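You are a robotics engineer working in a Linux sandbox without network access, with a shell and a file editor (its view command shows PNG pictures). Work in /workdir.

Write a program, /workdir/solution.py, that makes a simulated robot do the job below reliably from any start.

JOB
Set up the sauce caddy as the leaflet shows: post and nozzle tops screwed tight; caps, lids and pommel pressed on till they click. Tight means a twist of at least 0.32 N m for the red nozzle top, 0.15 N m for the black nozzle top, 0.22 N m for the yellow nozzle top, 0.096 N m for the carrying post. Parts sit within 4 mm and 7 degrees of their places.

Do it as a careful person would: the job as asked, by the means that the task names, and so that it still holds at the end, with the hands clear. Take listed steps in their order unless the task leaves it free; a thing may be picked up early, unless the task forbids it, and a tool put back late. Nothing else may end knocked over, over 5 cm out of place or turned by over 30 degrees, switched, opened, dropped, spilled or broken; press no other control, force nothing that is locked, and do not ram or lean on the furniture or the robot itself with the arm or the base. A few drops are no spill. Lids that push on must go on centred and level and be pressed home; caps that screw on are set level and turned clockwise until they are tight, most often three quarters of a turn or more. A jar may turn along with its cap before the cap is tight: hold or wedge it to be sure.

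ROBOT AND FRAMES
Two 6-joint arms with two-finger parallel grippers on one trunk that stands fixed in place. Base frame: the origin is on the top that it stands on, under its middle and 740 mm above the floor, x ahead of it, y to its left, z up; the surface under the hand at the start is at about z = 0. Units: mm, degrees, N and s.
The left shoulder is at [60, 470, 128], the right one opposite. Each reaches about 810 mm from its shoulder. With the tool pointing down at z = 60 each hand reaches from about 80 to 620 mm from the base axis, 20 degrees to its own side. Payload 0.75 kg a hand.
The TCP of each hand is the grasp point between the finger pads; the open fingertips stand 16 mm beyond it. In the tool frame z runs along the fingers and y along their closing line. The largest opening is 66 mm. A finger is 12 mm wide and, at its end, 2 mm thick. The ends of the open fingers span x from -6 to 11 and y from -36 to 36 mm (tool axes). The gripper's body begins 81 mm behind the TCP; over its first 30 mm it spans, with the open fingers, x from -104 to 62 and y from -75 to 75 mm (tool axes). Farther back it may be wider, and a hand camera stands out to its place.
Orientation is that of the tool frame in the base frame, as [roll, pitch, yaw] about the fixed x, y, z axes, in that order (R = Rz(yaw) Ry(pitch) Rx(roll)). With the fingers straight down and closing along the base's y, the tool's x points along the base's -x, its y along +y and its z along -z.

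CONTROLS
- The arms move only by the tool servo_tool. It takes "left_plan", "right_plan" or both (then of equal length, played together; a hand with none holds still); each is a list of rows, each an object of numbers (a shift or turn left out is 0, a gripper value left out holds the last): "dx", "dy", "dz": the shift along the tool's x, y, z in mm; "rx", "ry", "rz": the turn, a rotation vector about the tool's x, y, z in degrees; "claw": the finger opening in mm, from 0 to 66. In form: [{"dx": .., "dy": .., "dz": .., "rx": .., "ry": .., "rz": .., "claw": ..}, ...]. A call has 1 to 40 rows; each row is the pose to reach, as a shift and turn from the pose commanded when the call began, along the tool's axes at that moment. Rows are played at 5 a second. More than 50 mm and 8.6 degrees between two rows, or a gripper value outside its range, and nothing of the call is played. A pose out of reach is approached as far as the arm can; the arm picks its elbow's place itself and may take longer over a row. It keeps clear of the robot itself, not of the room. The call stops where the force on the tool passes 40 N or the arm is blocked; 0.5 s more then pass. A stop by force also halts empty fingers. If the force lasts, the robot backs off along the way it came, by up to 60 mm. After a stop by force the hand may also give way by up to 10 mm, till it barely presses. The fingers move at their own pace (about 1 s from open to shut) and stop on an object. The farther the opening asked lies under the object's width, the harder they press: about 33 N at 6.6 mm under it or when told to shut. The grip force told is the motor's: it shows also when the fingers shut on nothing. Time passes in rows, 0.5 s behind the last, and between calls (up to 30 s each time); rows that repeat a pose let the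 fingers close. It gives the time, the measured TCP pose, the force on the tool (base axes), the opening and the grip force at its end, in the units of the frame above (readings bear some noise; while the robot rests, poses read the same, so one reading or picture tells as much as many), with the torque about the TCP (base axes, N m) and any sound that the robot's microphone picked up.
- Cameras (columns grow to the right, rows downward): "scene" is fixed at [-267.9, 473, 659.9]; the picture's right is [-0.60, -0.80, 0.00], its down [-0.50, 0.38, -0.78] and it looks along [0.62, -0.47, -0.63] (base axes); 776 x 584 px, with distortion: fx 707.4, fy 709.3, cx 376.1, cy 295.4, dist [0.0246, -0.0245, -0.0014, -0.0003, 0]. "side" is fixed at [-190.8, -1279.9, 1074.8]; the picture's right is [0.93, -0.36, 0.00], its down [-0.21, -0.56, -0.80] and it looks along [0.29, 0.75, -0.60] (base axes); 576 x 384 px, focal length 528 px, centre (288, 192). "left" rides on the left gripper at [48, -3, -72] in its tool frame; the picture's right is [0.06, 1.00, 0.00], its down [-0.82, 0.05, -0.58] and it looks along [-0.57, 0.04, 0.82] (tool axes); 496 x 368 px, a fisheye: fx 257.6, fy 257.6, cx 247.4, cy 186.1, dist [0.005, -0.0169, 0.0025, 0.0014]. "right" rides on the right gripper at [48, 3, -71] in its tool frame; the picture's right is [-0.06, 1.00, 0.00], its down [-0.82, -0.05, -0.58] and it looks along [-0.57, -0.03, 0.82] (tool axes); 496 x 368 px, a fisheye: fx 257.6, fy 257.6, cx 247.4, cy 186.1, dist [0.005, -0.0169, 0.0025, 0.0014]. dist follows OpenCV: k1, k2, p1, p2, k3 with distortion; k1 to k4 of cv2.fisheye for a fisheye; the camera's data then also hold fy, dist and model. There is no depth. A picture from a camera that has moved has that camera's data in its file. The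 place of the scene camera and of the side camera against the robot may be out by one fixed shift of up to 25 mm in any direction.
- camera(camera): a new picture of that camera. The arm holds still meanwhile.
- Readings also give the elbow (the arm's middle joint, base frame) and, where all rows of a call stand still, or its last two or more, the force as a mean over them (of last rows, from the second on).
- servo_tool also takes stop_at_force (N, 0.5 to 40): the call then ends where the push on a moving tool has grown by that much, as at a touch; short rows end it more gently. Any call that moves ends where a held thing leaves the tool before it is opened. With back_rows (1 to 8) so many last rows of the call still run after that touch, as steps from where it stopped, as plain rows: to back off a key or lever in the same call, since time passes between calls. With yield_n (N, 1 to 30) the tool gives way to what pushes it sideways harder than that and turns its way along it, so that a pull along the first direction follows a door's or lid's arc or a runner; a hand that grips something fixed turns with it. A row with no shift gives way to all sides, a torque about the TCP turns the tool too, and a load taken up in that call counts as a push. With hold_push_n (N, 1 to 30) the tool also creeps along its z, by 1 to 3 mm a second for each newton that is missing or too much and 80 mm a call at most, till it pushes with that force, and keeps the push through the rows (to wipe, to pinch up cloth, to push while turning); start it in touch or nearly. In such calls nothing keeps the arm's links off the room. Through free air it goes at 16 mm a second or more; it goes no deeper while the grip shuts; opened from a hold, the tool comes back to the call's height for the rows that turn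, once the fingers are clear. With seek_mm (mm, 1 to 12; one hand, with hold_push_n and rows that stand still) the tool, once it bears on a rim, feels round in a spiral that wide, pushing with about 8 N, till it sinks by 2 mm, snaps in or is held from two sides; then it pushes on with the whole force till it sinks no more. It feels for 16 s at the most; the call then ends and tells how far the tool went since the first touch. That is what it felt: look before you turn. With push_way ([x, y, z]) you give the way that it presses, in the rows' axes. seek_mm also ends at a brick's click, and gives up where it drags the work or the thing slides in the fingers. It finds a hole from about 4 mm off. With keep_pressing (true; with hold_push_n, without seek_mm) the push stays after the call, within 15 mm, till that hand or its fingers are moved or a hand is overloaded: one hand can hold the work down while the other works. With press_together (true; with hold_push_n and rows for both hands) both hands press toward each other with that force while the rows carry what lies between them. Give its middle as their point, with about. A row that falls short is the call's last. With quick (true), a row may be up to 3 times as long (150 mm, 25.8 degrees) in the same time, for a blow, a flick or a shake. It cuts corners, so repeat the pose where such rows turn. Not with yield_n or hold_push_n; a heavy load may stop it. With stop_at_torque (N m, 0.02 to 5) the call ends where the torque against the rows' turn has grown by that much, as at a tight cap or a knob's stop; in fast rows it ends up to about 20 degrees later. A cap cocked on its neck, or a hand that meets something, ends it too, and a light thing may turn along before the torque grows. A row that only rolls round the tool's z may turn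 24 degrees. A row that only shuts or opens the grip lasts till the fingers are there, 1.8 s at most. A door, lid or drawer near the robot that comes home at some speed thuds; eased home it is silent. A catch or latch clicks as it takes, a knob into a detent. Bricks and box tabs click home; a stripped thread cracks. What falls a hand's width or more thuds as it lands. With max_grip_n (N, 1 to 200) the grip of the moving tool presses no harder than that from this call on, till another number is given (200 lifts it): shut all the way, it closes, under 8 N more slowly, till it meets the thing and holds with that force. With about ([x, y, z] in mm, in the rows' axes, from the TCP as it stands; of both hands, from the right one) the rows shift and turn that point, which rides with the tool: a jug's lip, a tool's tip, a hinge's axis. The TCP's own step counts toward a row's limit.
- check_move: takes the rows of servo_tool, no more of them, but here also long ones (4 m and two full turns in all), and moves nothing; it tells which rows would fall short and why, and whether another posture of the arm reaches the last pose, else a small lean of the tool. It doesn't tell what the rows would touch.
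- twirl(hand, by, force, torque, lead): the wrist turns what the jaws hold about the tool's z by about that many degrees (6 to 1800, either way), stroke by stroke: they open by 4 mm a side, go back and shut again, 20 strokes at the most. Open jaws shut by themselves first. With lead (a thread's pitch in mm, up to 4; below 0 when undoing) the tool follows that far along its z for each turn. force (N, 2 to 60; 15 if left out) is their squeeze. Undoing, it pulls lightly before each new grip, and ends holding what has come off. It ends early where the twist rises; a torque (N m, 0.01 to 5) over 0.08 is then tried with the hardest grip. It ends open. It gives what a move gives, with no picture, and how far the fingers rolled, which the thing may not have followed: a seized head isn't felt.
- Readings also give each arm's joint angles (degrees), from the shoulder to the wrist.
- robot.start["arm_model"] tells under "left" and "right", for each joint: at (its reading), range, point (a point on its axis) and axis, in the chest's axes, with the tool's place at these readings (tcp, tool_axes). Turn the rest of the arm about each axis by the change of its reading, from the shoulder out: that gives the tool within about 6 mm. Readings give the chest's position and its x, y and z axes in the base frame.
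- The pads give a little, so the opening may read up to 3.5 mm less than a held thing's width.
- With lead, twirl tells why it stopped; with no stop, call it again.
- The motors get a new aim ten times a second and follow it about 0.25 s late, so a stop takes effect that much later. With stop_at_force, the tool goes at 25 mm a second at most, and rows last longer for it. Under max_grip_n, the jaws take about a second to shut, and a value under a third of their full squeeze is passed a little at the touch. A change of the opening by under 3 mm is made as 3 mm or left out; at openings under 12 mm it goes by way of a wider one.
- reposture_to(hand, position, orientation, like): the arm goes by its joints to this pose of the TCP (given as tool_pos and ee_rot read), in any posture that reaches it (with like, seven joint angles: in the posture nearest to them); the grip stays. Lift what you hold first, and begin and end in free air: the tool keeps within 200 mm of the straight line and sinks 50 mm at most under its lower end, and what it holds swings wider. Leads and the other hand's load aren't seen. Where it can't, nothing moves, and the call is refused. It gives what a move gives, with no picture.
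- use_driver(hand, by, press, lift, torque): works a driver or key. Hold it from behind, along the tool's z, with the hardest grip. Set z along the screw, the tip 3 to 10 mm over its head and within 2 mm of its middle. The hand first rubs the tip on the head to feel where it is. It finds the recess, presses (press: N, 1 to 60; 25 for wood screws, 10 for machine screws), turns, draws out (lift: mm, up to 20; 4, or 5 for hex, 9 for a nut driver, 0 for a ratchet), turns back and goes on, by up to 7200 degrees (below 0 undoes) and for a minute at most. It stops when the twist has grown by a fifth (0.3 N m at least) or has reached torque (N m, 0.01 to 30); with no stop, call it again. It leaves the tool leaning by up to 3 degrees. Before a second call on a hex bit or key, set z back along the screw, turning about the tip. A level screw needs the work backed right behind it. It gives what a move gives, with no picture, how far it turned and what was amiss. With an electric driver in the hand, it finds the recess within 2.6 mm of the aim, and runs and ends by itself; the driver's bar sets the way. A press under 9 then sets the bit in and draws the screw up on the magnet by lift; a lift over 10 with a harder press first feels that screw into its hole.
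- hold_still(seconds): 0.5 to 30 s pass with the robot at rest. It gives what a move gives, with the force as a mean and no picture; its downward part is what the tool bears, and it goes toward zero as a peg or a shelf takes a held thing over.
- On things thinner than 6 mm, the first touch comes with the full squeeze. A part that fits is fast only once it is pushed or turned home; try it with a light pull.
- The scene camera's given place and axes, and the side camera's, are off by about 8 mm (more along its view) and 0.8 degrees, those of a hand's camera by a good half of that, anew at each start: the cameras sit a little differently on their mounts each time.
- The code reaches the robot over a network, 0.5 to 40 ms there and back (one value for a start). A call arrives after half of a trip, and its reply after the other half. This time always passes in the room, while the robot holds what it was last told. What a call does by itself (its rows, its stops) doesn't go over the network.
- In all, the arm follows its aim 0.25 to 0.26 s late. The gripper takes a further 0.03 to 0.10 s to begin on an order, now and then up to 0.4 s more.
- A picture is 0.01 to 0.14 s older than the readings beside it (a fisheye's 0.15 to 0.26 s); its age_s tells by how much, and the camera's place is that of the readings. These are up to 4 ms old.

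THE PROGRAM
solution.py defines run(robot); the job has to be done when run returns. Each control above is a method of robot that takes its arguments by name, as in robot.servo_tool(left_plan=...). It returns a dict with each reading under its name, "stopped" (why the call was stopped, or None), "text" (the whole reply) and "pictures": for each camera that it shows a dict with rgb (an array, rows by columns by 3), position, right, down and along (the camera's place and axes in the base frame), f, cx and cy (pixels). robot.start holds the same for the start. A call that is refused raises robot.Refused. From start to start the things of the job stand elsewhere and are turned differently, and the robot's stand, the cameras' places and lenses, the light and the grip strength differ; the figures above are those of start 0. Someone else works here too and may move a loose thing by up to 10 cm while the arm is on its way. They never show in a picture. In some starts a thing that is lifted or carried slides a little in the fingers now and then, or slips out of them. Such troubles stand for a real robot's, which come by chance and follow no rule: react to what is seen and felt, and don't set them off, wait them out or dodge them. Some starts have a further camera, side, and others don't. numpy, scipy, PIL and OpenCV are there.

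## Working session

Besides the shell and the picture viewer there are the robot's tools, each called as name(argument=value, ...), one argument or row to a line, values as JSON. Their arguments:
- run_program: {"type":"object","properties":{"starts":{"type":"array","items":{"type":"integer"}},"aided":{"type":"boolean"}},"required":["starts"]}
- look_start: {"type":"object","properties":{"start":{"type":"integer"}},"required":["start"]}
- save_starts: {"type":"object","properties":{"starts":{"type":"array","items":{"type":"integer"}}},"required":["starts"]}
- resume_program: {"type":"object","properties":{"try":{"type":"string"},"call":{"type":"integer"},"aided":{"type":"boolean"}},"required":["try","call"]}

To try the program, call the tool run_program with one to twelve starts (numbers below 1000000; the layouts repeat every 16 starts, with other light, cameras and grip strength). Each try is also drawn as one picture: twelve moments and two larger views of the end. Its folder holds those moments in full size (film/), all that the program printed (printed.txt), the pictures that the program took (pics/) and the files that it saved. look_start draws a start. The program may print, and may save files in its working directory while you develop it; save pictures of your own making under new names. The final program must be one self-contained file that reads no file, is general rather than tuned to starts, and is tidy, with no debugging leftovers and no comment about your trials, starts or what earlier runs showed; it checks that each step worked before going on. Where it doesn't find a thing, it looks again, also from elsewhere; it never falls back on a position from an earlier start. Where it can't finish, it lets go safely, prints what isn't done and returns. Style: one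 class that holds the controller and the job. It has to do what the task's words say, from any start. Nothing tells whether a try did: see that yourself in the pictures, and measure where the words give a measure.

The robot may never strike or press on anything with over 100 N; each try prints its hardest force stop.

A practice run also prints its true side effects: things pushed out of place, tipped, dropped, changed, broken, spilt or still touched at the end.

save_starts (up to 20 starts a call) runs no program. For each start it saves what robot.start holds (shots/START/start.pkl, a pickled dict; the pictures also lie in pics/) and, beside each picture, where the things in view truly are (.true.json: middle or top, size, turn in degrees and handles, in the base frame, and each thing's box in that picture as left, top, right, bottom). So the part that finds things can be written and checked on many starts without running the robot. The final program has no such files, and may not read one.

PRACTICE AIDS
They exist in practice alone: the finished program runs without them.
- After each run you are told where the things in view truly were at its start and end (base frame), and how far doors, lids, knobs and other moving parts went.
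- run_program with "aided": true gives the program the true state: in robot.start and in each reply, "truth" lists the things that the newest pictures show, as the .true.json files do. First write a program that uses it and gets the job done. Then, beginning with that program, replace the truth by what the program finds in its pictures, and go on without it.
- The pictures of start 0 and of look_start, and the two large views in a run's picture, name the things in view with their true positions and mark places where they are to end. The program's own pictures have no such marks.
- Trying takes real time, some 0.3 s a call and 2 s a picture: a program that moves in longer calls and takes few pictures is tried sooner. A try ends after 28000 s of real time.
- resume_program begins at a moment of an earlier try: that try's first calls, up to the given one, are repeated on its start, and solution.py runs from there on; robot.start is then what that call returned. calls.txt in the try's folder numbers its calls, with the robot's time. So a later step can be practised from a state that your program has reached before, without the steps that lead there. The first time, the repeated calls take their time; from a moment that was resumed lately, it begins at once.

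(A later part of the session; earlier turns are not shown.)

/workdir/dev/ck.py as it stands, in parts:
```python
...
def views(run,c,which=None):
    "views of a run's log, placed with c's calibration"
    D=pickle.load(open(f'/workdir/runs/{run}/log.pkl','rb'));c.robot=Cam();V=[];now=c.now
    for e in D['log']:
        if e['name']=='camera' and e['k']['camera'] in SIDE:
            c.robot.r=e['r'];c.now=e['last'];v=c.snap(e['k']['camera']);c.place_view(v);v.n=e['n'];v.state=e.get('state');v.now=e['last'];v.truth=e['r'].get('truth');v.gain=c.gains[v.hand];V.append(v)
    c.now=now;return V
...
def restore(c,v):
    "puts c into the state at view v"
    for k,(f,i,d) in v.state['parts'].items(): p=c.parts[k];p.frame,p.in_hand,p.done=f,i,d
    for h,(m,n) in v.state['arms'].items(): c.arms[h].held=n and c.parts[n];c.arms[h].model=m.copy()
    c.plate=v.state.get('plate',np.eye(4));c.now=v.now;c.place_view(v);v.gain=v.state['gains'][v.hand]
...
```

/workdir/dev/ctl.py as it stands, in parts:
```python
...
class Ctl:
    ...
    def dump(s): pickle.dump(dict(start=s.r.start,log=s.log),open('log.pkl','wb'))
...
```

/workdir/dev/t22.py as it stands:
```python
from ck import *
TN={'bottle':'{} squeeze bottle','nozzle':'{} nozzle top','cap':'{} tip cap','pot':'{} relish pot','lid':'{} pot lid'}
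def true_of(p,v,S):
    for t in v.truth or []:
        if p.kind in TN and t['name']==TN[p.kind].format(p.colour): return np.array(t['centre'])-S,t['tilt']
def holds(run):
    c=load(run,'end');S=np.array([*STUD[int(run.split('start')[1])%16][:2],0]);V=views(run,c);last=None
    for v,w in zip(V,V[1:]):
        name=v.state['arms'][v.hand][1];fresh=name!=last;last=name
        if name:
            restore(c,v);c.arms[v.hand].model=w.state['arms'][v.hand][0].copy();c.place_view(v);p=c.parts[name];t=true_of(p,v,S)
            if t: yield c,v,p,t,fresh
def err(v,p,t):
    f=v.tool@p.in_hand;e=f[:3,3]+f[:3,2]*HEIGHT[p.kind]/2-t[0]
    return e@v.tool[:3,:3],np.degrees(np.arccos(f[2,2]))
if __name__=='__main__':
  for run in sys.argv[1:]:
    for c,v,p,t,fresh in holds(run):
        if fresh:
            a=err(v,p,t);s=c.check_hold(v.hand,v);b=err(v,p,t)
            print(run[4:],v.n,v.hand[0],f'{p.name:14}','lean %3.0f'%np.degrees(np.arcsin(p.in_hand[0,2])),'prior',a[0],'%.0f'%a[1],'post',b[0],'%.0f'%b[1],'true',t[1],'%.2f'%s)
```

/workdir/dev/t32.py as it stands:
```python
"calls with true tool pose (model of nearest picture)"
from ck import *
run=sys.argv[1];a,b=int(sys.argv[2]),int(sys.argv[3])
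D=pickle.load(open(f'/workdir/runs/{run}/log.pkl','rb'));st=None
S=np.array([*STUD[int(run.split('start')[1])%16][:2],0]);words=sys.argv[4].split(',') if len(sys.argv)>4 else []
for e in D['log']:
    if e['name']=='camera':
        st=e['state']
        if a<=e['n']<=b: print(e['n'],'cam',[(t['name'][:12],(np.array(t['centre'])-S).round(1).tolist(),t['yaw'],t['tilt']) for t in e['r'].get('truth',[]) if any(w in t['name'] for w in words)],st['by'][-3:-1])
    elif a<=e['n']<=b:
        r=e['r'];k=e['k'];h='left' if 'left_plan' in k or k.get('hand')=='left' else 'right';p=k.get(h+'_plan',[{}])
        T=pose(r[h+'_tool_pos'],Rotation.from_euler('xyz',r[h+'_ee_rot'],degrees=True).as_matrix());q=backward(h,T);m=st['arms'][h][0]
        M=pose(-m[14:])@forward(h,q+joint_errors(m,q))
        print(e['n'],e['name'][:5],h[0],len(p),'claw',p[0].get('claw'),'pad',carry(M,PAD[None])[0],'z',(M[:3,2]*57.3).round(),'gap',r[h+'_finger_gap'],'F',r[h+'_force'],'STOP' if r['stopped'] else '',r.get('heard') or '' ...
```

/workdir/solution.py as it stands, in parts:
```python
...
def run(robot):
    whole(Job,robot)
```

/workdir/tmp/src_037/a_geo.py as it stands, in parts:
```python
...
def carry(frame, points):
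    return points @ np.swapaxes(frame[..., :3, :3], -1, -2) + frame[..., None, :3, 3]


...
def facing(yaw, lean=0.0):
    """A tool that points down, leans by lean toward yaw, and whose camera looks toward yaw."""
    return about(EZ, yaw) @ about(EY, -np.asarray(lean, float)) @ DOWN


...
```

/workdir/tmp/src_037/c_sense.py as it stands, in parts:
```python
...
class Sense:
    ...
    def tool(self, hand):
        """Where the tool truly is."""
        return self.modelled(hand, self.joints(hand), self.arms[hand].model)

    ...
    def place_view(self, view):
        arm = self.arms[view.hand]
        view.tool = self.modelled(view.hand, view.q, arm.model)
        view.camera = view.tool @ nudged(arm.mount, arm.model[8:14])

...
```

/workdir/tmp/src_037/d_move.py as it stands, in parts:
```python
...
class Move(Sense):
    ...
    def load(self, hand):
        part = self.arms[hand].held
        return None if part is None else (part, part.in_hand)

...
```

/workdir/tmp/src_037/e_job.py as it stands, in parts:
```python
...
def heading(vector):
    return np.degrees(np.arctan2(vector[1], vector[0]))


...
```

```bash
cd /workdir/dev; cat ck.py t27.py t24.py; for s in 0 3 7 15; do echo == $s; sed -n '/>mount first spoon/,/MARK third_spoon/p' ../runs/037_start$s/out.txt | grep -E "take .*cost|check_hold|entered|down|hand_over" | cut -c1-130; done
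```

```text
import sys,pickle,glob,time;sys.path[:0]=['/workdir/src']
from f_steps import *
from u1 import dots,save,sheet,STUD
np.set_printoptions(suppress=True,linewidth=170,precision=1)
def load(run,name,cls=Job):
    c=cls.__new__(cls);n,d=pickle.load(open(glob.glob(f'/workdir/runs/{run}')[0]+f'/ck_{name}.pkl','rb'));vars(c).update(d)
    for a,v in dict(plate=np.eye(4),whim=0.,dice=np.random.default_rng(0)).items(): vars(c).setdefault(a,v)
    for p in c.parts.values():
        if p.colour in('steel','pale'): p.colour='grey'
        vars(p).setdefault('missed_at',[])
    return c
class Cam:
    def camera(s,camera): return s.r
def views(run,c,which=None):
    "views of a run's log, placed with c's calibration"
    D=pickle.load(open(f'/workdir/runs/{run}/log.pkl','rb'));c.robot=Cam();V=[];now=c.now
    for e in D['log']:
        if e['name']=='camera' and e['k']['camera'] in SIDE:
            c.robot.r=e['r'];c.now=e['last'];v=c.snap(e['k']['camera']);c.place_view(v);v.n=e['n'];v.state=e.get('state');v.now=e['last'];v.truth=e['r'].get('truth');v.gain=c.gains[v.hand];V.append(v)
    c.now=now;return V
def fixt():
    return [lathe((r,top-.01),(r,top))+[x,y,0] for x,y,r,top in FIXTURES]
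def draw(v,B,k=1.6,step=5,im=None,col=(255,0,255)):
    return dots(v,np.vstack([outline(v,b,step)[0] for b in B]),k,im,col)
def show(ims,cols=2): save('/workdir/tmp/a.png',sheet(ims,cols))
def zoom(v,X,half=30,k=8,B=(),step=3):
    u=project(v,np.array(X,float)[None])[0];A=np.array([[k,0,-(u[0]-half)*k],[0,k,-(u[1]-half)*k]])
    im=cv2.warpAffine(v.rgb,A,(int(2*half*k),)*2,flags=cv2.INTER_CUBIC)
    for b in B:
        for p in (project(v,outline(v,b,step)[0])-u+half)*k:
            if abs(p).max()<5000: cv2.circle(im,(int(p[0]*16),int(p[1]*16)),16,(255,0,255),-1,cv2.LINE_AA,4)
    return im

def restore(c,v):
    "puts c into the state at view v"
    for k,(f,i,d) in v.state['parts'].items(): p=c.parts[k];p.frame,p.in_hand,p.done=f,i,d
    for h,(m,n) in v.state['arms'].items(): c.arms[h].held=n and c.parts[n];c.arms[h].model=m.copy()
    c.plate=v.state.get('plate',np.eye(4));c.now=v.now;c.place_view(v);v.gain=v.state['gains'][v.hand]
import e_job; e_job.Job=Job
from t22 import *
ims=[]
for a in sys.argv[1:]:
    run,n=a.split(':')
    for c,v,p,t,fresh in holds(run):
        if v.n==int(n):
            s=c.check_hold(v.hand,v);f=v.tool@p.in_hand;u=c.usable(v,p)
            w=shaded(v,bodies(p,f),u) if p.colour=='black' else v
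            ims.append(zoom(v,middle(p,f),110,3,bodies(p,f),5))
            m=SimpleNamespace(**{**vars(v),'rgb':np.uint8(np.stack([colour_mask(w,p.colour)*200,u*90,u*90],-1))})
            ims.append(zoom(m,middle(p,f),110,3,bodies(p,f),5))
show(ims[::2]+ims[1::2],len(ims)//2)
from ck import *
ims=[]
for a in sys.argv[1:]:
    run,n=a.split(':');D=pickle.load(open(f'/workdir/runs/{run}/log.pkl','rb'));e=[e for e in D['log'] if e['n']==int(n)][0]
    im=cv2.resize(e['r']['pictures'][e['k']['camera']]['rgb'],None,fx=1.6,fy=1.6,interpolation=cv2.INTER_CUBIC);cv2.putText(im,a,(5,20),0,.7,(255,255,255),2);ims.append(im)
show(ims,2)
== 0
  >take first spoon {cost=5.31 hand=right grip=<[ 1.  -3.7 63.8] z[ -6.   22.5 -52.3]> gap=30.00 goal=<[ -55.1 -117.7   15. ] z[ 0
  check_hold right -> 0.68 <[20.8 -0.3 61.2] z[-21.3   0.1 -53.2]> [1151]
   entered [0. 0. 0.] [ 0.5  1.7 20.6]
   down [-0.3  0.9  1. ]
  >take second spoon {cost=8.61 hand=right grip=<[ 1.5 -5.6 62.8] z[ -8.7  32.5 -46.4]> gap=30.00 goal=<[  -0.1 -118.4   15. ] z[ 
  check_hold right -> 0.69 <[35.3 -0.  55.4] z[-33.9   0.3 -46.2]> [1167]
   entered [0. 0. 0.] [ 2.6  6.5 30.3]
   entered [0. 0. 0.] [-0.8  1.3 23. ]
   down [-0.2  0.1  0.9]
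  >take third spoon {cost=11.86 hand=right grip=<[ 1.5 -5.6 62.8] z[ -8.7  32.5 -46.4]> gap=30.00 goal=<[  54.9 -118.4   15. ] z[ 
  check_hold right -> 0.62 <[39.3 -0.1 51.7] z[-37.7   0.2 -43.2]> [1193]
   entered [0. 0. 0.] [-0.5  6.9 30.9]
   entered [0. 0. 0.] [-0.3 -0.1 22.6]
   down [ 0.6 -0.1  0.9]
== 3
  >take first spoon {cost=5.30 hand=right grip=<[ 1.  -3.7 63.8] z[ -6.   22.5 -52.3]> gap=30.00 goal=<[ -53.2 -116.6   15. ] z[ 0
  check_hold right -> 0.53 <[21.3 -0.  57.3] z[-23.2   0.1 -52.4]> [907]
   entered [0. 0. 0.] [-0.2  0.3 20.3]
   down [ 0.5  0.4 -0.5]
  >take second spoon {cost=8.67 hand=right grip=<[ 1.5 -5.6 62.8] z[ -8.7  32.5 -46.4]> gap=30.00 goal=<[   1.7 -116.    15. ] z[ 
  check_hold right -> 0.47 <[38.1  0.9 48.9] z[-38.1  -0.2 -42.8]> [924]
   entered [0. 0. 0.] [ 0.5  3.  30.4]
   entered [0. 0. 0.] [ 2.7  3.9 30. ]
   entered [0. 0. 0.] [ 0.1 -0.8 19.8]
   down [0.3 0.2 0.3]
  hand_over third spoon -> {cost=11.46 hand=left grip=<[ 0.2  0.4 64.5] z[  0.    0.  -57.3]> gap=30.00 goal=<[-179.4  173.2    0.
  >take third spoon {cost=14.49 hand=right grip=<[ 1.5 -5.6 62.8] z[ -8.7  32.5 -46.4]> gap=30.00 goal=<[  56.6 -114.4   15. ] z[ 
  check_hold right -> 0.53 <[40.9  0.2 53.6] z[-38.    0.2 -42.9]> [959]
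   entered [0. 0. 0.] [ 0.2  2.8 30.3]
   entered [0. 0. 0.] [ 1.4  4.3 30.3]
   entered [0. 0. 0.] [ 1.9 -0.4 20. ]
   down [-0.2 -0.4  0.3]
== 7
  >take first spoon {cost=5.38 hand=right grip=<[ 1.  -3.7 63.8] z[ -6.   22.5 -52.3]> gap=30.00 goal=<[ -53.5 -116.7   15. ] z[ 0
  check_hold right -> 0.67 <[23.7 -0.3 58.9] z[-23.4   0.1 -52.3]> [632]
   entered [0. 0. 0.] [ 0.1  0.8 19.6]
   down [-0.2  0.5  0.2]
  >take second spoon {cost=8.55 hand=right grip=<[ 1.5 -5.6 62.8] z[ -8.7  32.5 -46.4]> gap=30.00 goal=<[   1.4 -116.7   15. ] z[ 
  check_hold right -> 0.63 <[31.6  0.1 54.1] z[-33.5  -0.1 -46.5]> [650]
   entered [0. 0. 0.] [-0.7 -0.1 20.7]
   down [0.3 0.5 0.2]
  hand_over third spoon -> {cost=17.02 hand=left grip=<[ 0.4  0.4 64.5] z[  0.    0.  -57.3]> gap=30.00 goal=<[-134.2  260.7    0.
  >take third spoon {cost=13.80 hand=right grip=<[ 1.5 -5.6 62.8] z[ -8.7  32.5 -46.4]> gap=30.00 goal=<[  56.3 -116.4   15. ] z[ 
  check_hold right -> 0.58 <[34.6 -0.7 50.6] z[-37.7   0.2 -43.1]> [668]
   entered [0. 0. 0.] [ 2.7  3.9 29.3]
   entered [0. 0. 0.] [-0.5  4.4 29.1]
   entered [0. 0. 0.] [ 0.9  4.3 28.5]
  check_hold right -> 0.29 <[34.6 -0.7 50.6] z[-37.7   0.2 -43.1]> [687]
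   entered [0. 0. 0.] [ 0.6  0.2 21. ]
   down [ 0.4 -0.7 -0.3]
== 15
  >take first spoon {cost=5.32 hand=right grip=<[-1.9 -3.3 63.8] z[ 11.7  20.2 -52.3]> gap=30.00 goal=<[ -55.7 -118.2   15. ] z[-0
  check_hold right -> 0.56 <[24.4  0.6 60.5] z[-22.4  -0.3 -52.8]> [813]
   entered [0. 0. 0.] [-0.3  2.1 22.3]
   down [-0.   0.9  1.3]
  >take second spoon {cost=9.26 hand=right grip=<[ 1.5 -5.6 62.8] z[ -8.7  32.5 -46.4]> gap=30.00 goal=<[  -0.4 -118.9   15. ] z[ 
  check_hold right -> 0.64 <[32.1 -0.1 54.3] z[-33.7   0.1 -46.3]> [833]
   entered [0. 0. 0.] [ 0.5  1.7 20.3]
   down [-0.6  0.8  1.4]
  hand_over third spoon -> {cost=18.14 hand=left grip=<[ 0.4  0.4 64.5] z[  0.    0.  -57.3]> gap=30.00 goal=<[-129.8  261.7    0.
  >take third spoon {cost=18.66 hand=right grip=<[ 1.5 -5.6 62.8] z[ -8.7  32.5 -46.4]> gap=30.00 goal=<[  54.4 -118.9   15. ] z[ 
  check_hold right -> 0.57 <[37.3 -0.3 53.1] z[-37.5   0.1 -43.4]> [849]
   entered [0. 0. 0.] [ 0.4 -0.8 20.7]
   down [-0.2  0.9  0.8]
```

```bash
cd /workdir/dev; cat t22.py; python t24.py 037_start12:789 037_start12:796 037_start0:1167 037_start7:668
```

```text
from ck import *
TN={'bottle':'{} squeeze bottle','nozzle':'{} nozzle top','cap':'{} tip cap','pot':'{} relish pot','lid':'{} pot lid'}
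def true_of(p,v,S):
    for t in v.truth or []:
        if p.kind in TN and t['name']==TN[p.kind].format(p.colour): return np.array(t['centre'])-S,t['tilt']
def holds(run):
    c=load(run,'end');S=np.array([*STUD[int(run.split('start')[1])%16][:2],0]);V=views(run,c);last=None
    for v,w in zip(V,V[1:]):
        name=v.state['arms'][v.hand][1];fresh=name!=last;last=name
        if name:
            restore(c,v);c.arms[v.hand].model=w.state['arms'][v.hand][0].copy();c.place_view(v);p=c.parts[name];t=true_of(p,v,S)
            if t: yield c,v,p,t,fresh
def err(v,p,t):
    f=v.tool@p.in_hand;e=f[:3,3]+f[:3,2]*HEIGHT[p.kind]/2-t[0]
    return e@v.tool[:3,:3],np.degrees(np.arccos(f[2,2]))
if __name__=='__main__':
  for run in sys.argv[1:]:
    for c,v,p,t,fresh in holds(run):
        if fresh:
            a=err(v,p,t);s=c.check_hold(v.hand,v);b=err(v,p,t)
            print(run[4:],v.n,v.hand[0],f'{p.name:14}','lean %3.0f'%np.degrees(np.arcsin(p.in_hand[0,2])),'prior',a[0],'%.0f'%a[1],'post',b[0],'%.0f'%b[1],'true',t[1],'%.2f'%s)
```

View /workdir/tmp/a.png

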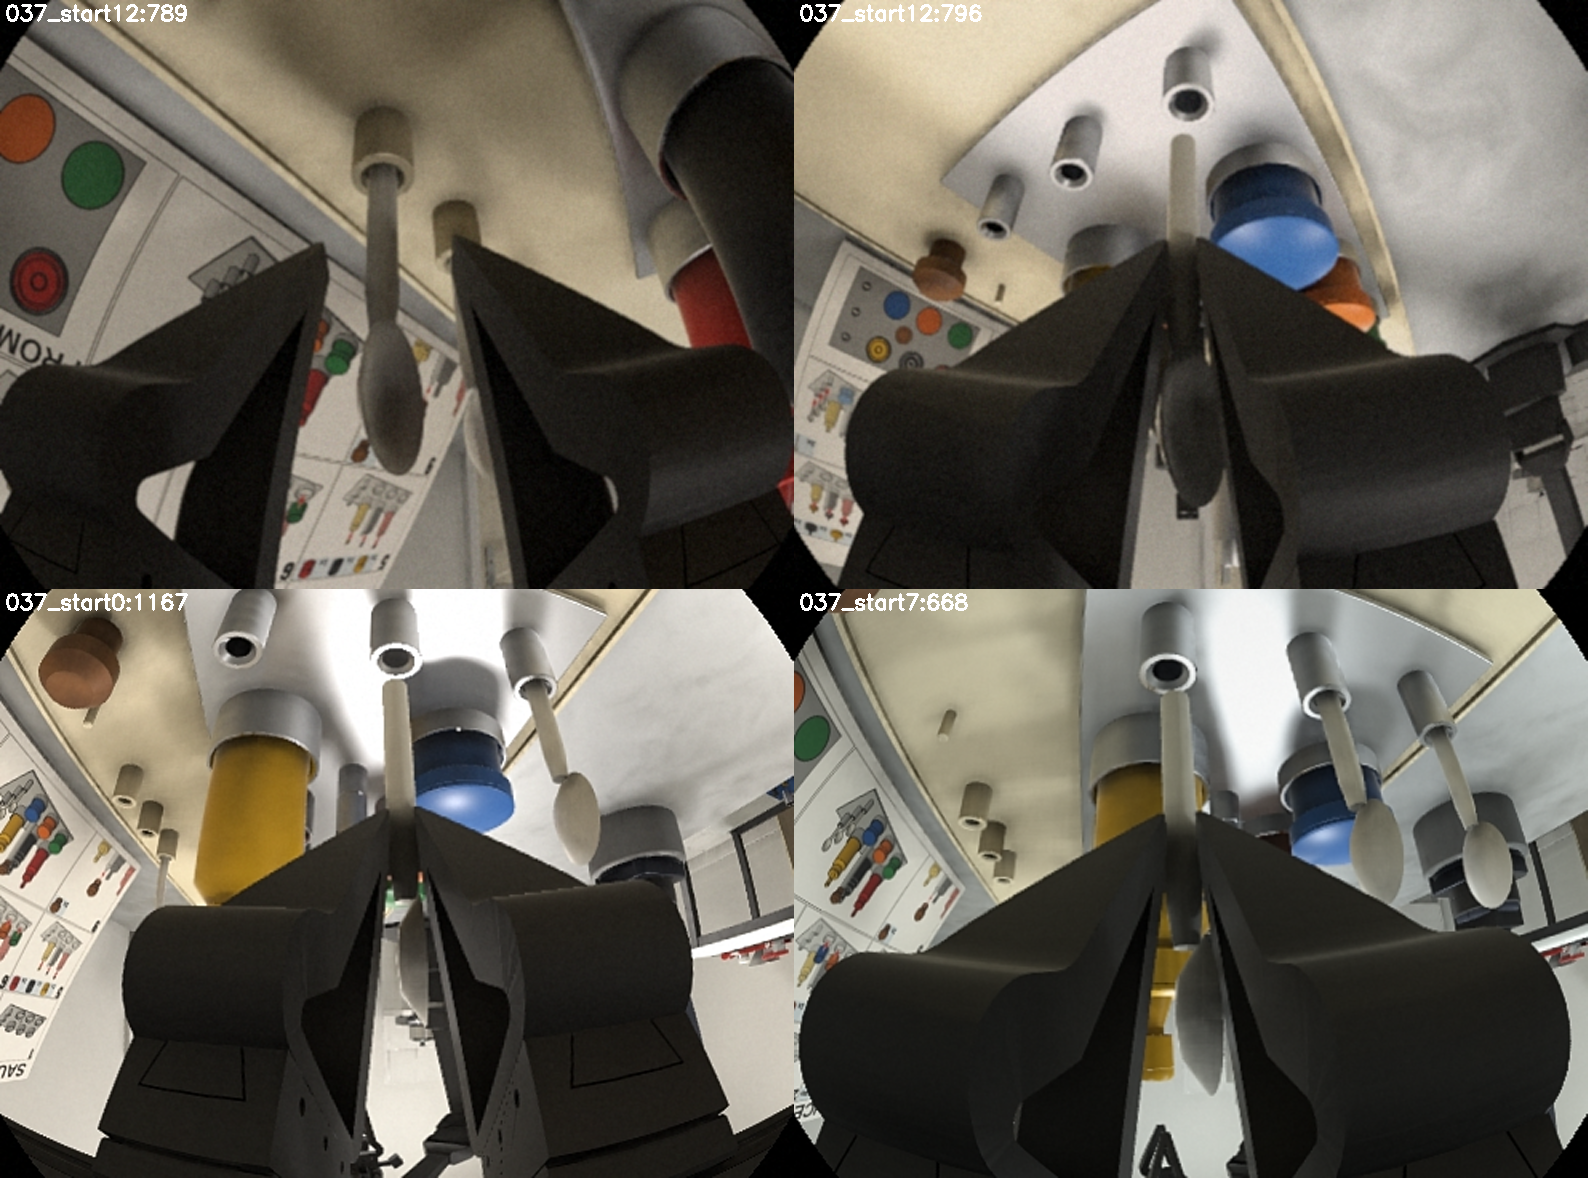

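```bash
cd /workdir/dev; cat > t34.py <<'E'
"prior and posterior error of held parts (world z, tool-x level, tool-y)"
from t22 import *
def one(run):
    c=load(run,'end');S=np.array([*STUD[int(run.split('start')[1])%16][:2],0]);V=views(run,c);last=None;out=[]
    for v,w in zip(V,V[1:]):
        name=v.state['arms'][v.hand][1];fresh=name!=last;last=name
        if not name or 'size_up' not in v.state['by'] and 'set_down' not in v.state['by']: continue
        restore(c,v);c.arms[v.hand].model=w.state['arms'][v.hand][0].copy();c.place_view(v);p=c.parts[name]
        if p.kind=='spoon':
            T=[(np.array(t['centre'])-S,t['tilt']) for t in v.truth if 'spoon' in t['name']];t=min(T,key=lambda t:np.linalg.norm(t[0]-v.tool[:3,3])) if T else None
        else: t=true_of(p,v,S)
        if not t: continue
        R=facing(heading(v.tool[:3,1])-90)
        def e(i):
            f=v.tool@i;return (f[:3,3]+f[:3,2]*HEIGHT[p.kind]/2-t[0])@R,np.degrees(np.arccos(f[2,2]))
        post=w.state['parts'][name][1]
        out.append((run[4:],v.n,v.hand[0],name,fresh,np.degrees(np.arcsin(p.in_hand[0,2])),e(p.in_hand),None if post is None else e(post),t[1]))
    return out
if __name__=='__main__':
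    from multiprocessing import Pool
    R=sum(Pool(2).map(one,sys.argv[1:]),[]);pickle.dump(R,open('/workdir/tmp/t34.pkl','wb'))
    for r in R:
        if r[4] and (abs(r[6][0]).max()>2.6 or 'spoon' in r[3]): print(*r[:4],'lean %.0f'%r[5],'prior',r[6][0],'%.0f'%r[6][1],'post',r[7] and (r[7][0],round(r[7][1])),'true tilt',r[8])
E
python t34.py 037_start{0,3,6,7,9,12,14,15}
```

```text
start0 109 l black cap lean 47 prior [ 0.8 -0.1 -5. ] 10 post None true tilt 12
start0 446 l black nozzle lean -12 prior [ 3.2 -0.6  0. ] 0 post (array([ 1.4, -0.5, -0.1]), 0) true tilt 1
start0 550 l black nozzle lean -12 prior [4.4 0.  0.6] 0 post (array([0.7, 0.1, 0.1]), 0) true tilt 0
start0 741 l black nozzle lean -12 prior [ 4.3 -0.2 -0.5] 0 post (array([ 0.5, -0.1, -0.5]), 0) true tilt 0
start0 828 l black nozzle lean -12 prior [ 2.8 -0.1 -0.2] 0 post (array([ 0.9, -0. , -0.4]), 0) true tilt 0
start0 1031 r green pot lean -12 prior [3.1 0.4 0.3] 1 post None true tilt 1
start0 1151 r first spoon lean -24 prior [ 1.9  0.4 -1.2] 1 post None true tilt 1
start0 1167 r second spoon lean -36 prior [ 3.4  0.4 -0.4] 1 post None true tilt 1
start0 1193 r third spoon lean -36 prior [ 3.6 -0.3 -0.5] 1 post None true tilt 1
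start0 1236 l black nozzle lean -12 prior [3.3 0.2 1.1] 0 post None true tilt 0
start3 58 r yellow cap lean 47 prior [208.2  73.7 -22. ] 10 post None true tilt 90
start3 655 r green pot lean -12 prior [-1.5 -0.4  3.5] 1 post None true tilt 1
start3 721 r green lid lean 12 prior [-0.1 -0.7  3. ] 1 post (array([-0.2, -0.1,  2.5]), 1) true tilt 0
start3 907 r first spoon lean -24 prior [-1.4  0.4  0.4] 1 post None true tilt 1
start3 924 r second spoon lean -37 prior [-1.  -0.3 -0. ] 1 post None true tilt 0
start3 959 r third spoon lean -36 prior [ 0.5  0.4 -1.1] 1 post None true tilt 2
start6 130 r black cap lean 47 prior [ 3.2 -0.7 -6.5] 10 post None true tilt 10
start6 203 r red cap lean -53 prior [1.7 0.3 2.9] 9 post None true tilt 10
start6 219 l yellow bottle lean -0 prior [ 2.5 -1.2 -5. ] 0 post None true tilt 2
start6 296 l yellow nozzle lean 0 prior [ 3.1 -0.9 -0.8] 0 post None true tilt 0
start7 130 l black bottle lean 0 prior [ 2.6 -0.5  0.8] 0 post None true tilt 0
start7 188 l yellow nozzle lean 12 prior [ 2.6  0.  -0. ] 0 post None true tilt 0
start7 313 l red nozzle lean 1 prior [3.  0.4 0.1] 1 post None true tilt 1
start7 387 r yellow cap lean -0 prior [ 3.2  0.6 -1. ] 2 post None true tilt 1
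start7 456 l red cap lean -53 prior [0.8 0.9 3.7] 11 post None true tilt 9
start7 468 l red cap lean 0 prior [ 4.5 -0.1  0. ] 1 post None true tilt 0
start7 515 r orange pot lean 12 prior [3.5 1.  0.5] 0 post None true tilt 0
start7 632 r first spoon lean -24 prior [2.6 1.1 1.7] 1 post None true tilt 0
start7 650 r second spoon lean -36 prior [1.2 0.7 1.4] 1 post None true tilt 1
start7 668 r third spoon lean -36 prior [2.2 1.3 0.5] 0 post (array([2.9, 0.8, 0.4]), 6) true tilt 3
start9 99 l red cap lean -53 prior [0.1 0.7 3.9] 10 post None true tilt 9
start9 257 l black bottle lean -0 prior [ 4.   1.2 -0.9] 0 post None true tilt 0
start9 305 r yellow nozzle lean -0 prior [ 2.9  0.9 -0.4] 0 post None true tilt 0
start9 439 l red nozzle lean -0 prior [ 2.9  1.2 -0.8] 0 post None true tilt 0
start9 517 l yellow cap lean -0 prior [ 3.   1.6 -2. ] 90 post None true tilt 96
start9 758 r first spoon lean -24 prior [ 1.1  1.6 -0.9] 0 post None true tilt 0
start9 779 r second spoon lean -36 prior [ 1.4  0.5 -0.1] 0 post None true tilt 0
start9 795 l third spoon lean -0 prior [ 1.5  1.2 -1.4] 0 post None true tilt 3
start9 810 r third spoon lean -24 prior [ 2.1  0.5 -0.3] 1 post (array([ 2.1,  0.5, -0.3]), 1) true tilt 4
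start12 43 l yellow cap lean -53 prior [-0.6 -0.5  3.1] 10 post None true tilt 10
start12 648 r green pot lean -24 prior [-1.6  0.4  3.3] 1 post None true tilt 1
start12 796 r first spoon lean -24 prior [0.4 0.1 0.5] 0 post None true tilt 1
start12 816 l second spoon lean -13 prior [ 0.4 -1.   2.1] 1 post None true tilt 1
start12 950 l third spoon lean -0 prior [-5.9 -1.1  2.8] 1 post None true tilt 2
start14 161 r yellow bottle lean -12 prior [-1.6 -1.3  3.3] 1 post None true tilt 1
start14 453 r yellow cap lean 44 prior [-26.3 -41.4 -20.6] 99 post None true tilt 180
start14 505 r yellow cap lean -12 prior [-3.6 -2.5  2.2] 0 post None true tilt 0
start14 667 r blue pot lean -12 prior [ 2.6 -0.9 -1. ] 0 post None true tilt 0
start14 875 r first spoon lean -24 prior [-1.6 -0.6 -3.5] 0 post None true tilt 1
start14 893 r second spoon lean -36 prior [-0.8 -1.7 -1.4] 0 post None true tilt 1
start14 920 l third spoon lean -0 prior [-3.9 -1.4 -1. ] 0 post None true tilt 4
start15 155 l red cap lean -53 prior [1.8 0.4 4.4] 10 post None true tilt 9
start15 316 l yellow nozzle lean 12 prior [ 3.  -1.3  0.7] 0 post (array([ 0.4, -0.8, -0.5]), 0) true tilt 0
start15 665 r green pot lean -12 prior [-4.5  0.1  0.5] 1 post None true tilt 1
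start15 813 r first spoon lean -25 prior [ 0.2 -0.4 -0.6] 0 post None true tilt 0
start15 833 r second spoon lean -36 prior [ 1.1  0.4 -0.7] 1 post None true tilt 0
start15 849 r third spoon lean -36 prior [ 1.  -0.2 -0.5] 1 post None true tilt 1
```

```bash
cd /workdir/dev; cat > t35.py <<'E'
"where the part's axis crosses the pad, before and after the grip (truth and estimate)"
from t22 import *
def one(run):
    c=load(run,'end');S=np.array([*STUD[int(run.split('start')[1])%16][:2],0]);V=views(run,c);out=[]
    for u,v,w in zip(V,V[1:],V[2:]):
        name=v.state['arms'][v.hand][1]
        if not name or u.state['arms'][v.hand][1] or 'take' not in u.state['by']: continue
        p=c.parts[name]
        if p.kind not in TN: continue
        row=[]
        for a,b in((u,v),(v,w)):
            restore(c,a);c.arms[a.hand].model=b.state['arms'][a.hand][0].copy();c.place_view(a);t=true_of(p,a,S)
            if not t or t[1]>5: break
            R=facing(heading(a.tool[:3,1])-90);row.append((t[0]-carry(a.tool,PAD[None])[0])@R-[0,0,GRIP_HEIGHT[p.kind]-HEIGHT[p.kind]/2])
        if len(row)==2:
            i=v.state['parts'][name][1];row.append((carry(a.tool@i,HEIGHT[p.kind]/2*EZ[None])[0]-carry(a.tool,PAD[None])[0])@R-[0,0,GRIP_HEIGHT[p.kind]-HEIGHT[p.kind]/2])
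            out.append((run[4:],v.n,v.hand,p.kind,round(np.degrees(np.arcsin(i[0,2]))),*row))
    return out
if __name__=='__main__':
    from multiprocessing import Pool
    R=sum(Pool(2).map(one,sys.argv[1:]),[]);pickle.dump(R,open('/workdir/tmp/t35.pkl','wb'))
    for k in TN:
        A=np.array([r[5:] for r in R if r[3]==k and abs(r[6]).max()<9]);print(k,len(A),'pre',A[:,0].mean(0),A[:,0].std(0),'post',A[:,1].mean(0),A[:,1].std(0),'believed',A[:,2].mean(0),A[:,2].std(0),'shift',(A[:,1]-A[:,0]).mean(0),(A[:,1]-A[:,0]).std(0),'corr',np.corrcoef(A[:,0,0],A[:,1,0])[0,1].round(2))
    for s in sorted({(r[0],r[2]) for r in R}):
        A=np.array([r[5:] for r in R if (r[0],r[2])==s and abs(r[6]).max()<9]);print(s,len(A),'pre',A[:,0].mean(0),'post',A[:,1].mean(0),A[:,1].std(0),'believed',A[:,2].mean(0))
E
python t35.py 037_start{0,3,6,7,9,12,14,15}
```

```text
bottle 30 pre [-0.4  0.3  0.2] [1.7 1.4 0.9] post [-0.9  0.4 -0.1] [1.6 0.6 1.5] believed [-0.1  0.   0. ] [0.8 0.1 1.1] shift [-0.5  0.  -0.3] [1.1 1.4 1.9] corr 0.75
nozzle 35 pre [-0.5  0.1  0.1] [1.4 1.3 1. ] post [-1.2  0.2 -0.3] [2.  0.6 1.5] believed [ 0.1 -0.  -0.2] [0.9 0.1 1. ] shift [-0.7  0.2 -0.4] [1.8 1.2 1.7] corr 0.46
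cap 20 pre [ 0.2  0.1 -0.2] [1.4 1.5 1.1] post [-0.4  0.1  0.1] [1.7 1.1 2.1] believed [0.2 0.  0.3] [0.6 0.  1.5] shift [-0.6  0.1  0.3] [1.5 1.3 2.1] corr 0.58
pot 21 pre [-0.2 -0.2  0.7] [1.2 0.9 0.9] post [-0.8 -0.2 -1.5] [1.9 0.7 1.6] believed [-0.3 -0.1 -0.3] [0.9 0.  0.8] shift [-0.6  0.  -2.2] [1.7 0.9 2.2] corr 0.46
lid 9 pre [-0.5 -0.3  0.4] [1.  0.6 1.1] post [-0.8  0.4 -1.4] [0.8 0.7 1. ] believed [-0.1 -0.  -0.4] [0.8 0.  0.5] shift [-0.2  0.7 -1.8] [0.8 0.5 1.9] corr 0.59
('start0', 'left') 13 pre [-1.8  0.1  0.2] post [-1.9  0.2 -0.3] [1.1 0.2 1. ] believed [ 0.4  0.  -0.1]
('start0', 'right') 7 pre [-0.7 -0.4  0.2] post [-0.4 -0.3 -1.2] [2.  0.2 1.2] believed [ 0.3 -0.  -0.4]
('start12', 'left') 9 pre [ 0.9  1.1 -0.1] post [1.  0.6 0.3] [1.5 0.6 0.8] believed [0.1 0.  0.2]
('start12', 'right') 6 pre [ 0.4 -0.1  0.4] post [-0.7  0.2 -1.5] [0.5 0.7 1.7] believed [-0.1 -0.   0.1]
('start14', 'left') 9 pre [0.  0.4 0.6] post [-0.4  0.8 -0. ] [1.2 0.5 1.4] believed [-0.2  0.   0. ]
('start14', 'right') 6 pre [1.1 1.1 0.9] post [-0.4  1.2 -0.5] [1.9 0.6 1.6] believed [-0.6 -0.   0.2]
('start15', 'left') 9 pre [-0.1  0.3 -0.6] post [-1.2  0.3 -1.3] [1.5 0.5 1.5] believed [ 0.  -0.  -0.6]
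('start15', 'right') 4 pre [-0.6 -0.6 -0.3] post [-0.6 -0.2 -0.6] [2.4 0.2 0.4] believed [-1.1 -0.1 -0.3]
('start3', 'left') 8 pre [-0.2  0.1  0.5] post [-0.7  0.8 -0.4] [1.3 0.3 2.3] believed [0.  0.  0.2]
('start3', 'right') 8 pre [ 0.9 -0.2  0.6] post [ 0.9  0.4 -0.4] [1.  0.4 3.1] believed [ 0.3 -0.  -0.1]
('start6', 'left') 5 pre [-0.2 -0.3 -0.4] post [-0.6  0.9  0.9] [1.8 0.3 2.1] believed [ 0.3  0.  -0.8]
('start6', 'right') 2 pre [-0.8  0.9  0.5] post [-2.4 -0.5  0.8] [1.  0.5 0.7] believed [-0.7  0.1 -0.9]
('start7', 'left') 8 pre [-0.8  0.9  0.5] post [-2.7  0.3  0.3] [1.6 0.4 1.3] believed [-0.6 -0.   0.7]
('start7', 'right') 5 pre [-1.4 -0.6  0.7] post [-2.7 -0.6 -1.1] [0.8 0.4 1.5] believed [-0.3 -0.  -0.4]
('start9', 'left') 10 pre [-0.8 -1.  -0.4] post [-1.2 -0.8 -1.1] [1.8 0.7 1.5] believed [-0.1 -0.  -0.5]
('start9', 'right') 6 pre [-0.4 -0.8  0.8] post [-0.9 -1.  -0.9] [0.8 0.5 1.5] believed [ 0.6 -0.   0.2]
```

```bash
cd /workdir/dev; sed -n 190,200p ../runs/037_start6/out.txt | cut -c1-170; python t32.py 037_start6 378 444 "black sq,black no" | cut -c1-150
```

```text
  sight yellow nozzle -> 0.87 <[ 47.6 -40.6 117. ] z[ 0.   0.  57.3]> [375]
MARK yellow_nozzle call 375 t=566.0
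mount yellow nozzle -> None  [375]
>mount black nozzle [375] t=566.0
  >take black nozzle {cost=9.05 hand=left grip=<[ 0.   4.7 17.4] z[ -0.  -23.3 -52.3]> gap=62.00 goal=<[ 50.8  36.1 117. ] z[-0.   0.  57.3]>} [375] t=566.0
    refit black nozzle -> True 0.95 <[-62.4 428.9  -0.1] z[ 0.  -0.  57.3]> [378]
    refit black nozzle -> True 0.67 <[-62.2 428.9  -0.4] z[ 0.   0.  57.3]> [380]
  take black nozzle -> True  [382]
  check_hold left -> 0.95 <[-2.2  1.  17.1] z[ 23.    0.  -52.5]> [384]
  sight black bottle -> 0.82 <[50.5 38.3 15. ] z[-0.   0.  57.3]> [384]
   entered [0. 0. 0.] [ 0.8 -2.1 11.7]
378 cam [('black squeez', [50.0, 38.0, 72.0], -52.0, 0), ('black nozzle', [-62.0, 428.0, 22.0], 116.0, 0)] ['take', 'look']
379 servo l 4 claw None pad [-62.1 429.    7.9] z [  0. -23. -52.] gap 62.2 F [1.5, 0.7, 4.8]  
380 cam [('black squeez', [50.0, 38.0, 72.0], -52.0, 0), ('black nozzle', [-62.0, 428.0, 22.0], 116.0, 0)] ['take', 'look']
381 servo l 2 claw 0.0 pad [-62.7 429.    6.5] z [  0. -23. -52.] gap 38.8 F [-2.0, 0.0, 2.3]  
382 servo l 4 claw None pad [-63.3 429.   36.1] z [  0. -23. -52.] gap 38.8 F [-0.4, -1.3, -8.9]  
383 servo l 14 claw None pad [ 49.   88.3 168.1] z [ -0. -23. -53.] gap 38.8 F [-9.3, 11.3, -4.7]  
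384 cam [('black squeez', [50.0, 38.0, 72.0], -52.0, 0), ('black nozzle', [50.0, 87.0, 183.0], 115.0, 1)] ['size_up', 'look']
385 servo l 2 claw None pad [ 50.3  36.6 147.6] z [ -0. -23. -53.] gap 38.8 F [-11.4, 12.7, -4.9]  
386 servo l 1 claw None pad [ 53.   38.8 139.9] z [  0. -23. -52.] gap 38.8 F [13.8, -17.3, 2.7]  
387 servo l 1 claw None pad [ 50.9  38.7 142.3] z [  0. -23. -52.] gap 38.8 F [-9.4, 12.3, -3.7]  
388 servo l 4 claw None pad [ 52.3  36.5 135.9] z [  1. -24. -52.] gap 38.8 F [4.6, -5.4, 12.7]  
389 servo l 3 claw None pad [ 51.7  38.2 146.4] z [  0. -23. -52.] gap 38.8 F [-8.9, 12.1, -5.4]  
390 servo l 1 claw None pad [ 51.7  38.8 144.1] z [  0. -23. -52.] gap 38.8 F [2.0, -2.1, 4.3]  
391 servo l 1 claw None pad [ 51.7  38.  140.1] z [  0. -23. -53.] gap 38.8 F [2.2, -2.4, 4.6]  
392 servo l 4 claw None pad [ 51.5  37.2 136.3] z [  0. -24. -52.] gap 38.8 F [11.9, -13.9, 5.6]  
393 servo l 2 claw None pad [ 51.1  39.4 147. ] z [  0. -23. -52.] gap 38.8 F [-10.5, 14.2, -5.4]  
394 servo l 1 claw None pad [ 50.9  37.9 143.5] z [  0. -23. -52.] gap 38.8 F [0.9, -1.8, 4.7]  
395 servo l 1 claw None pad [ 50.9  38.9 139.7] z [ -0. -23. -52.] gap 38.8 F [-1.7, 1.4, 1.2]  
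396 servo l 1 claw None pad [ 51.6  39.8 140.1] z [  0. -23. -53.] gap 38.8 F [0.6, 0.0, -7.3]  
397 servo l 1 claw None pad [ 51.7  39.2 140.9] z [  0. -23. -53.] gap 38.8 F [0.5, -0.8, -6.2]  
398 servo l 4 claw None pad [ 52.6  36.5 135.9] z [  1. -24. -52.] gap 38.8 F [5.4, -7.0, 11.8]  
399 servo l 3 claw None pad [ 51.6  39.3 146.9] z [  0. -23. -52.] gap 38.8 F [2.0, -1.8, -7.4]  
400 servo l 5 claw None pad [ -0.5  36.3 150.5] z [  0. -23. -53.] gap 38.8 F [11.3, -15.1, 1.6]  
401 cam [('black squeez', [50.0, 38.0, 72.0], -51.0, 0), ('black nozzle', [0.0, 35.0, 165.0], 115.0, 0)] ['size_up', 'look']
402 servo l 4 claw None pad [ 52.   40.6 146.8] z [  0. -23. -53.] gap 38.8 F [-10.0, 12.5, -3.0]  
403 servo l 1 claw None pad [ 51.5  38.1 142.4] z [  0. -23. -52.] gap 38.8 F [1.9, -2.4, 4.8]  
404 servo l 1 claw None pad [ 51.2  38.3 141.7] z [  0. -23. -52.] gap 38.8 F [-7.6, 9.3, -1.2]  
405 servo l 4 claw None pad [ 50.1  36.5 135.5] z [  0. -24. -52.] gap 38.8 F [-0.7, 1.2, 8.9]  
406 servo l 3 claw None pad [ 49.2  39.2 147.2] z [ -0. -23. -52.] gap 38.8 F [-1.9, 1.9, -5.8]  
407 servo l 1 claw None pad [ 52.5  39.3 141.7] z [  1. -23. -52.] gap 38.8 F [2.4, -1.8, 5.7]  
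408 servo l 1 claw None pad [ 50.8  39.9 139.2] z [  0. -23. -53.] gap 38.8 F [-2.0, 3.1, 0.6]  
409 servo l 1 claw None pad [ 50.8  38.  141.9] z [  0. -23. -52.] gap 38.8 F [7.0, -9.4, -1.1]  
410 servo l 1 claw None pad [ 50.8  39.3 140.1] z [  0. -23. -52.] gap 38.8 F [12.7, -15.7, 1.5]  
411 servo l 4 claw None pad [ 51.1  38.4 135.8] z [  0. -23. -52.] gap 38.8 F [-4.7, 5.3, 3.6]  
412 servo l 3 claw None pad [ 51.9  38.8 154.7] z [  0. -23. -52.] gap 38.8 F [-3.3, 4.0, -6.0]  
413 servo l 2 claw None pad [ 51.   38.1 140.2] z [  0. -23. -52.] gap 38.8 F [10.7, -13.6, 2.6]  
414 servo l 1 claw None pad [ 49.6  39.3 139.5] z [ -0. -23. -53.] gap 38.8 F [1.2, -1.9, -4.4]  
415 servo l 1 claw None pad [ 50.   39.2 140. ] z [ -0. -23. -53.] gap 38.8 F [2.2, -2.7, -3.5]  
416 servo l 1 claw None pad [ 51.1  37.5 145.5] z [  0. -23. -52.] gap 38.8 F [4.2, -4.6, -0.8]  
417 servo l 1 claw None pad [ 50.1  38.8 139.4] z [  0. -23. -52.] gap 38.8 F [10.2, -12.9, 3.0]  
418 servo l 1 claw None pad [ 49.8  40.1 140.1] z [ -0. -23. -53.] gap 38.8 F [-0.3, 0.2, -4.9]  
419 servo l 1 claw None pad [ 50.7  38.3 143.5] z [  0. -23. -52.] gap 38.8 F [-2.4, 3.3, -4.1]  
420 servo l 4 claw None pad [ 51.3  36.3 136.2] z [  1. -24. -52.] gap 38.8 F [6.1, -6.8, 15.7]  
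421 servo l 3 claw None pad [ 50.6  39.6 144.9] z [  0. -23. -53.] gap 38.8 F [-11.9, 14.6, -5.0]  
422 servo l 5 claw None pad [ -1.   37.1 148.8] z [  0. -23. -52.] gap 38.8 F [12.2, -15.2, 1.9]  
423 cam [('black squeez', [50.0, 38.0, 72.0], -51.0, 0), ('black nozzle', [0.0, 36.0, 164.0], 115.0, 0)] ['size_up', 'look']
424 servo l 4 claw None pad [ 52.3  42.7 148.9] z [ -0. -23. -53.] gap 38.8 F [-10.2, 13.1, -3.4]  
425 servo l 1 claw None pad [ 51.7  37.5 142.8] z [  1. -23. -52.] gap 38.8 F [1.0, -0.5, 4.3]  
426 servo l 1 claw None pad [ 48.6  38.9 140.4] z [ -0. -23. -53.] gap 38.8 F [7.7, -11.3, -0.1]  
427 servo l 1 claw None pad [ 51.7  38.7 140.8] z [  0. -23. -52.] gap 38.8 F [4.8, -5.6, -2.8]  
428 servo l 1 claw None pad [ 50.3  38.6 139.9] z [  0. -23. -52.] gap 38.8 F [12.7, -16.0, 1.6]  
429 servo l 1 claw None pad [ 49.7  39.5 140. ] z [ -0. -23. -52.] gap 38.8 F [0.7, -1.0, -6.6]  
430 servo l 1 claw None pad [ 51.   39.9 141.6] z [  0. -23. -52.] gap 38.8 F [-0.9, 0.3, -5.4]  
431 servo l 4 claw None pad [ 51.7  37.5 135.9] z [  0. -24. -52.] gap 38.8 F [7.1, -7.3, 12.5]  
432 servo l 3 claw None pad [ 51.4  40.8 148. ] z [  0. -23. -53.] gap 38.8 F [4.6, -5.4, -5.3]  
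433 servo l 1 claw None pad [ 51.8  40.5 144.4] z [  1. -23. -52.] gap 38.8 F [1.4, -1.6, 5.2]  
434 servo l 1 claw None pad [ 50.2  38.1 139.9] z [ -0. -23. -52.] gap 38.8 F [-0.7, 1.7, 3.7]  
435 servo l 1 claw None pad [ 50.9  40.5 138.8] z [  0. -23. -53.] gap 38.8 F [8.4, -9.6, -1.8]  
436 servo l 1 claw None pad [ 51.7  37.4 144.5] z [  0. -23. -52.] gap 38.8 F [-1.5, 0.8, -6.0]  
437 servo l 1 claw None pad [ 49.4  39.5 138.8] z [ -0. -23. -53.] gap 38.8 F [13.5, -16.8, 2.4]  
438 servo l 1 claw None pad [ 49.5  38.7 142.4] z [ -0. -23. -52.] gap 38.8 F [2.9, -2.7, -2.9]  
439 servo l 1 claw None pad [ 51.5  39.  141.7] z [  1. -23. -52.] gap 38.8 F [12.0, -14.1, 2.4]  
440 servo l 4 claw None pad [ 50.4  39.  129.2] z [  0. -23. -53.] gap 38.8 F [3.1, -2.7, 5.8]  
441 servo l 1 claw None pad [ 50.4  38.9 129.2] z [  0. -23. -52.] gap 38.8 F [11.6, -14.7, 3.8]  
442 servo l 4 claw 62.0 pad [ 50.   39.4 129.3] z [  0. -23. -52.] gap 61.8 F [1.6, -2.6, -3.0]  
443 servo l 18 claw None pad [-91.3 353.5 278.8] z [  0.  -0. -57.] gap 61.8 F [5.0, -7.2, 4.6]  
444 servo r 13 claw 62.0 pad [nan nan nan] z [nan nan nan] gap 61.6 F [-3.3, -5.4, 1.3]  
```

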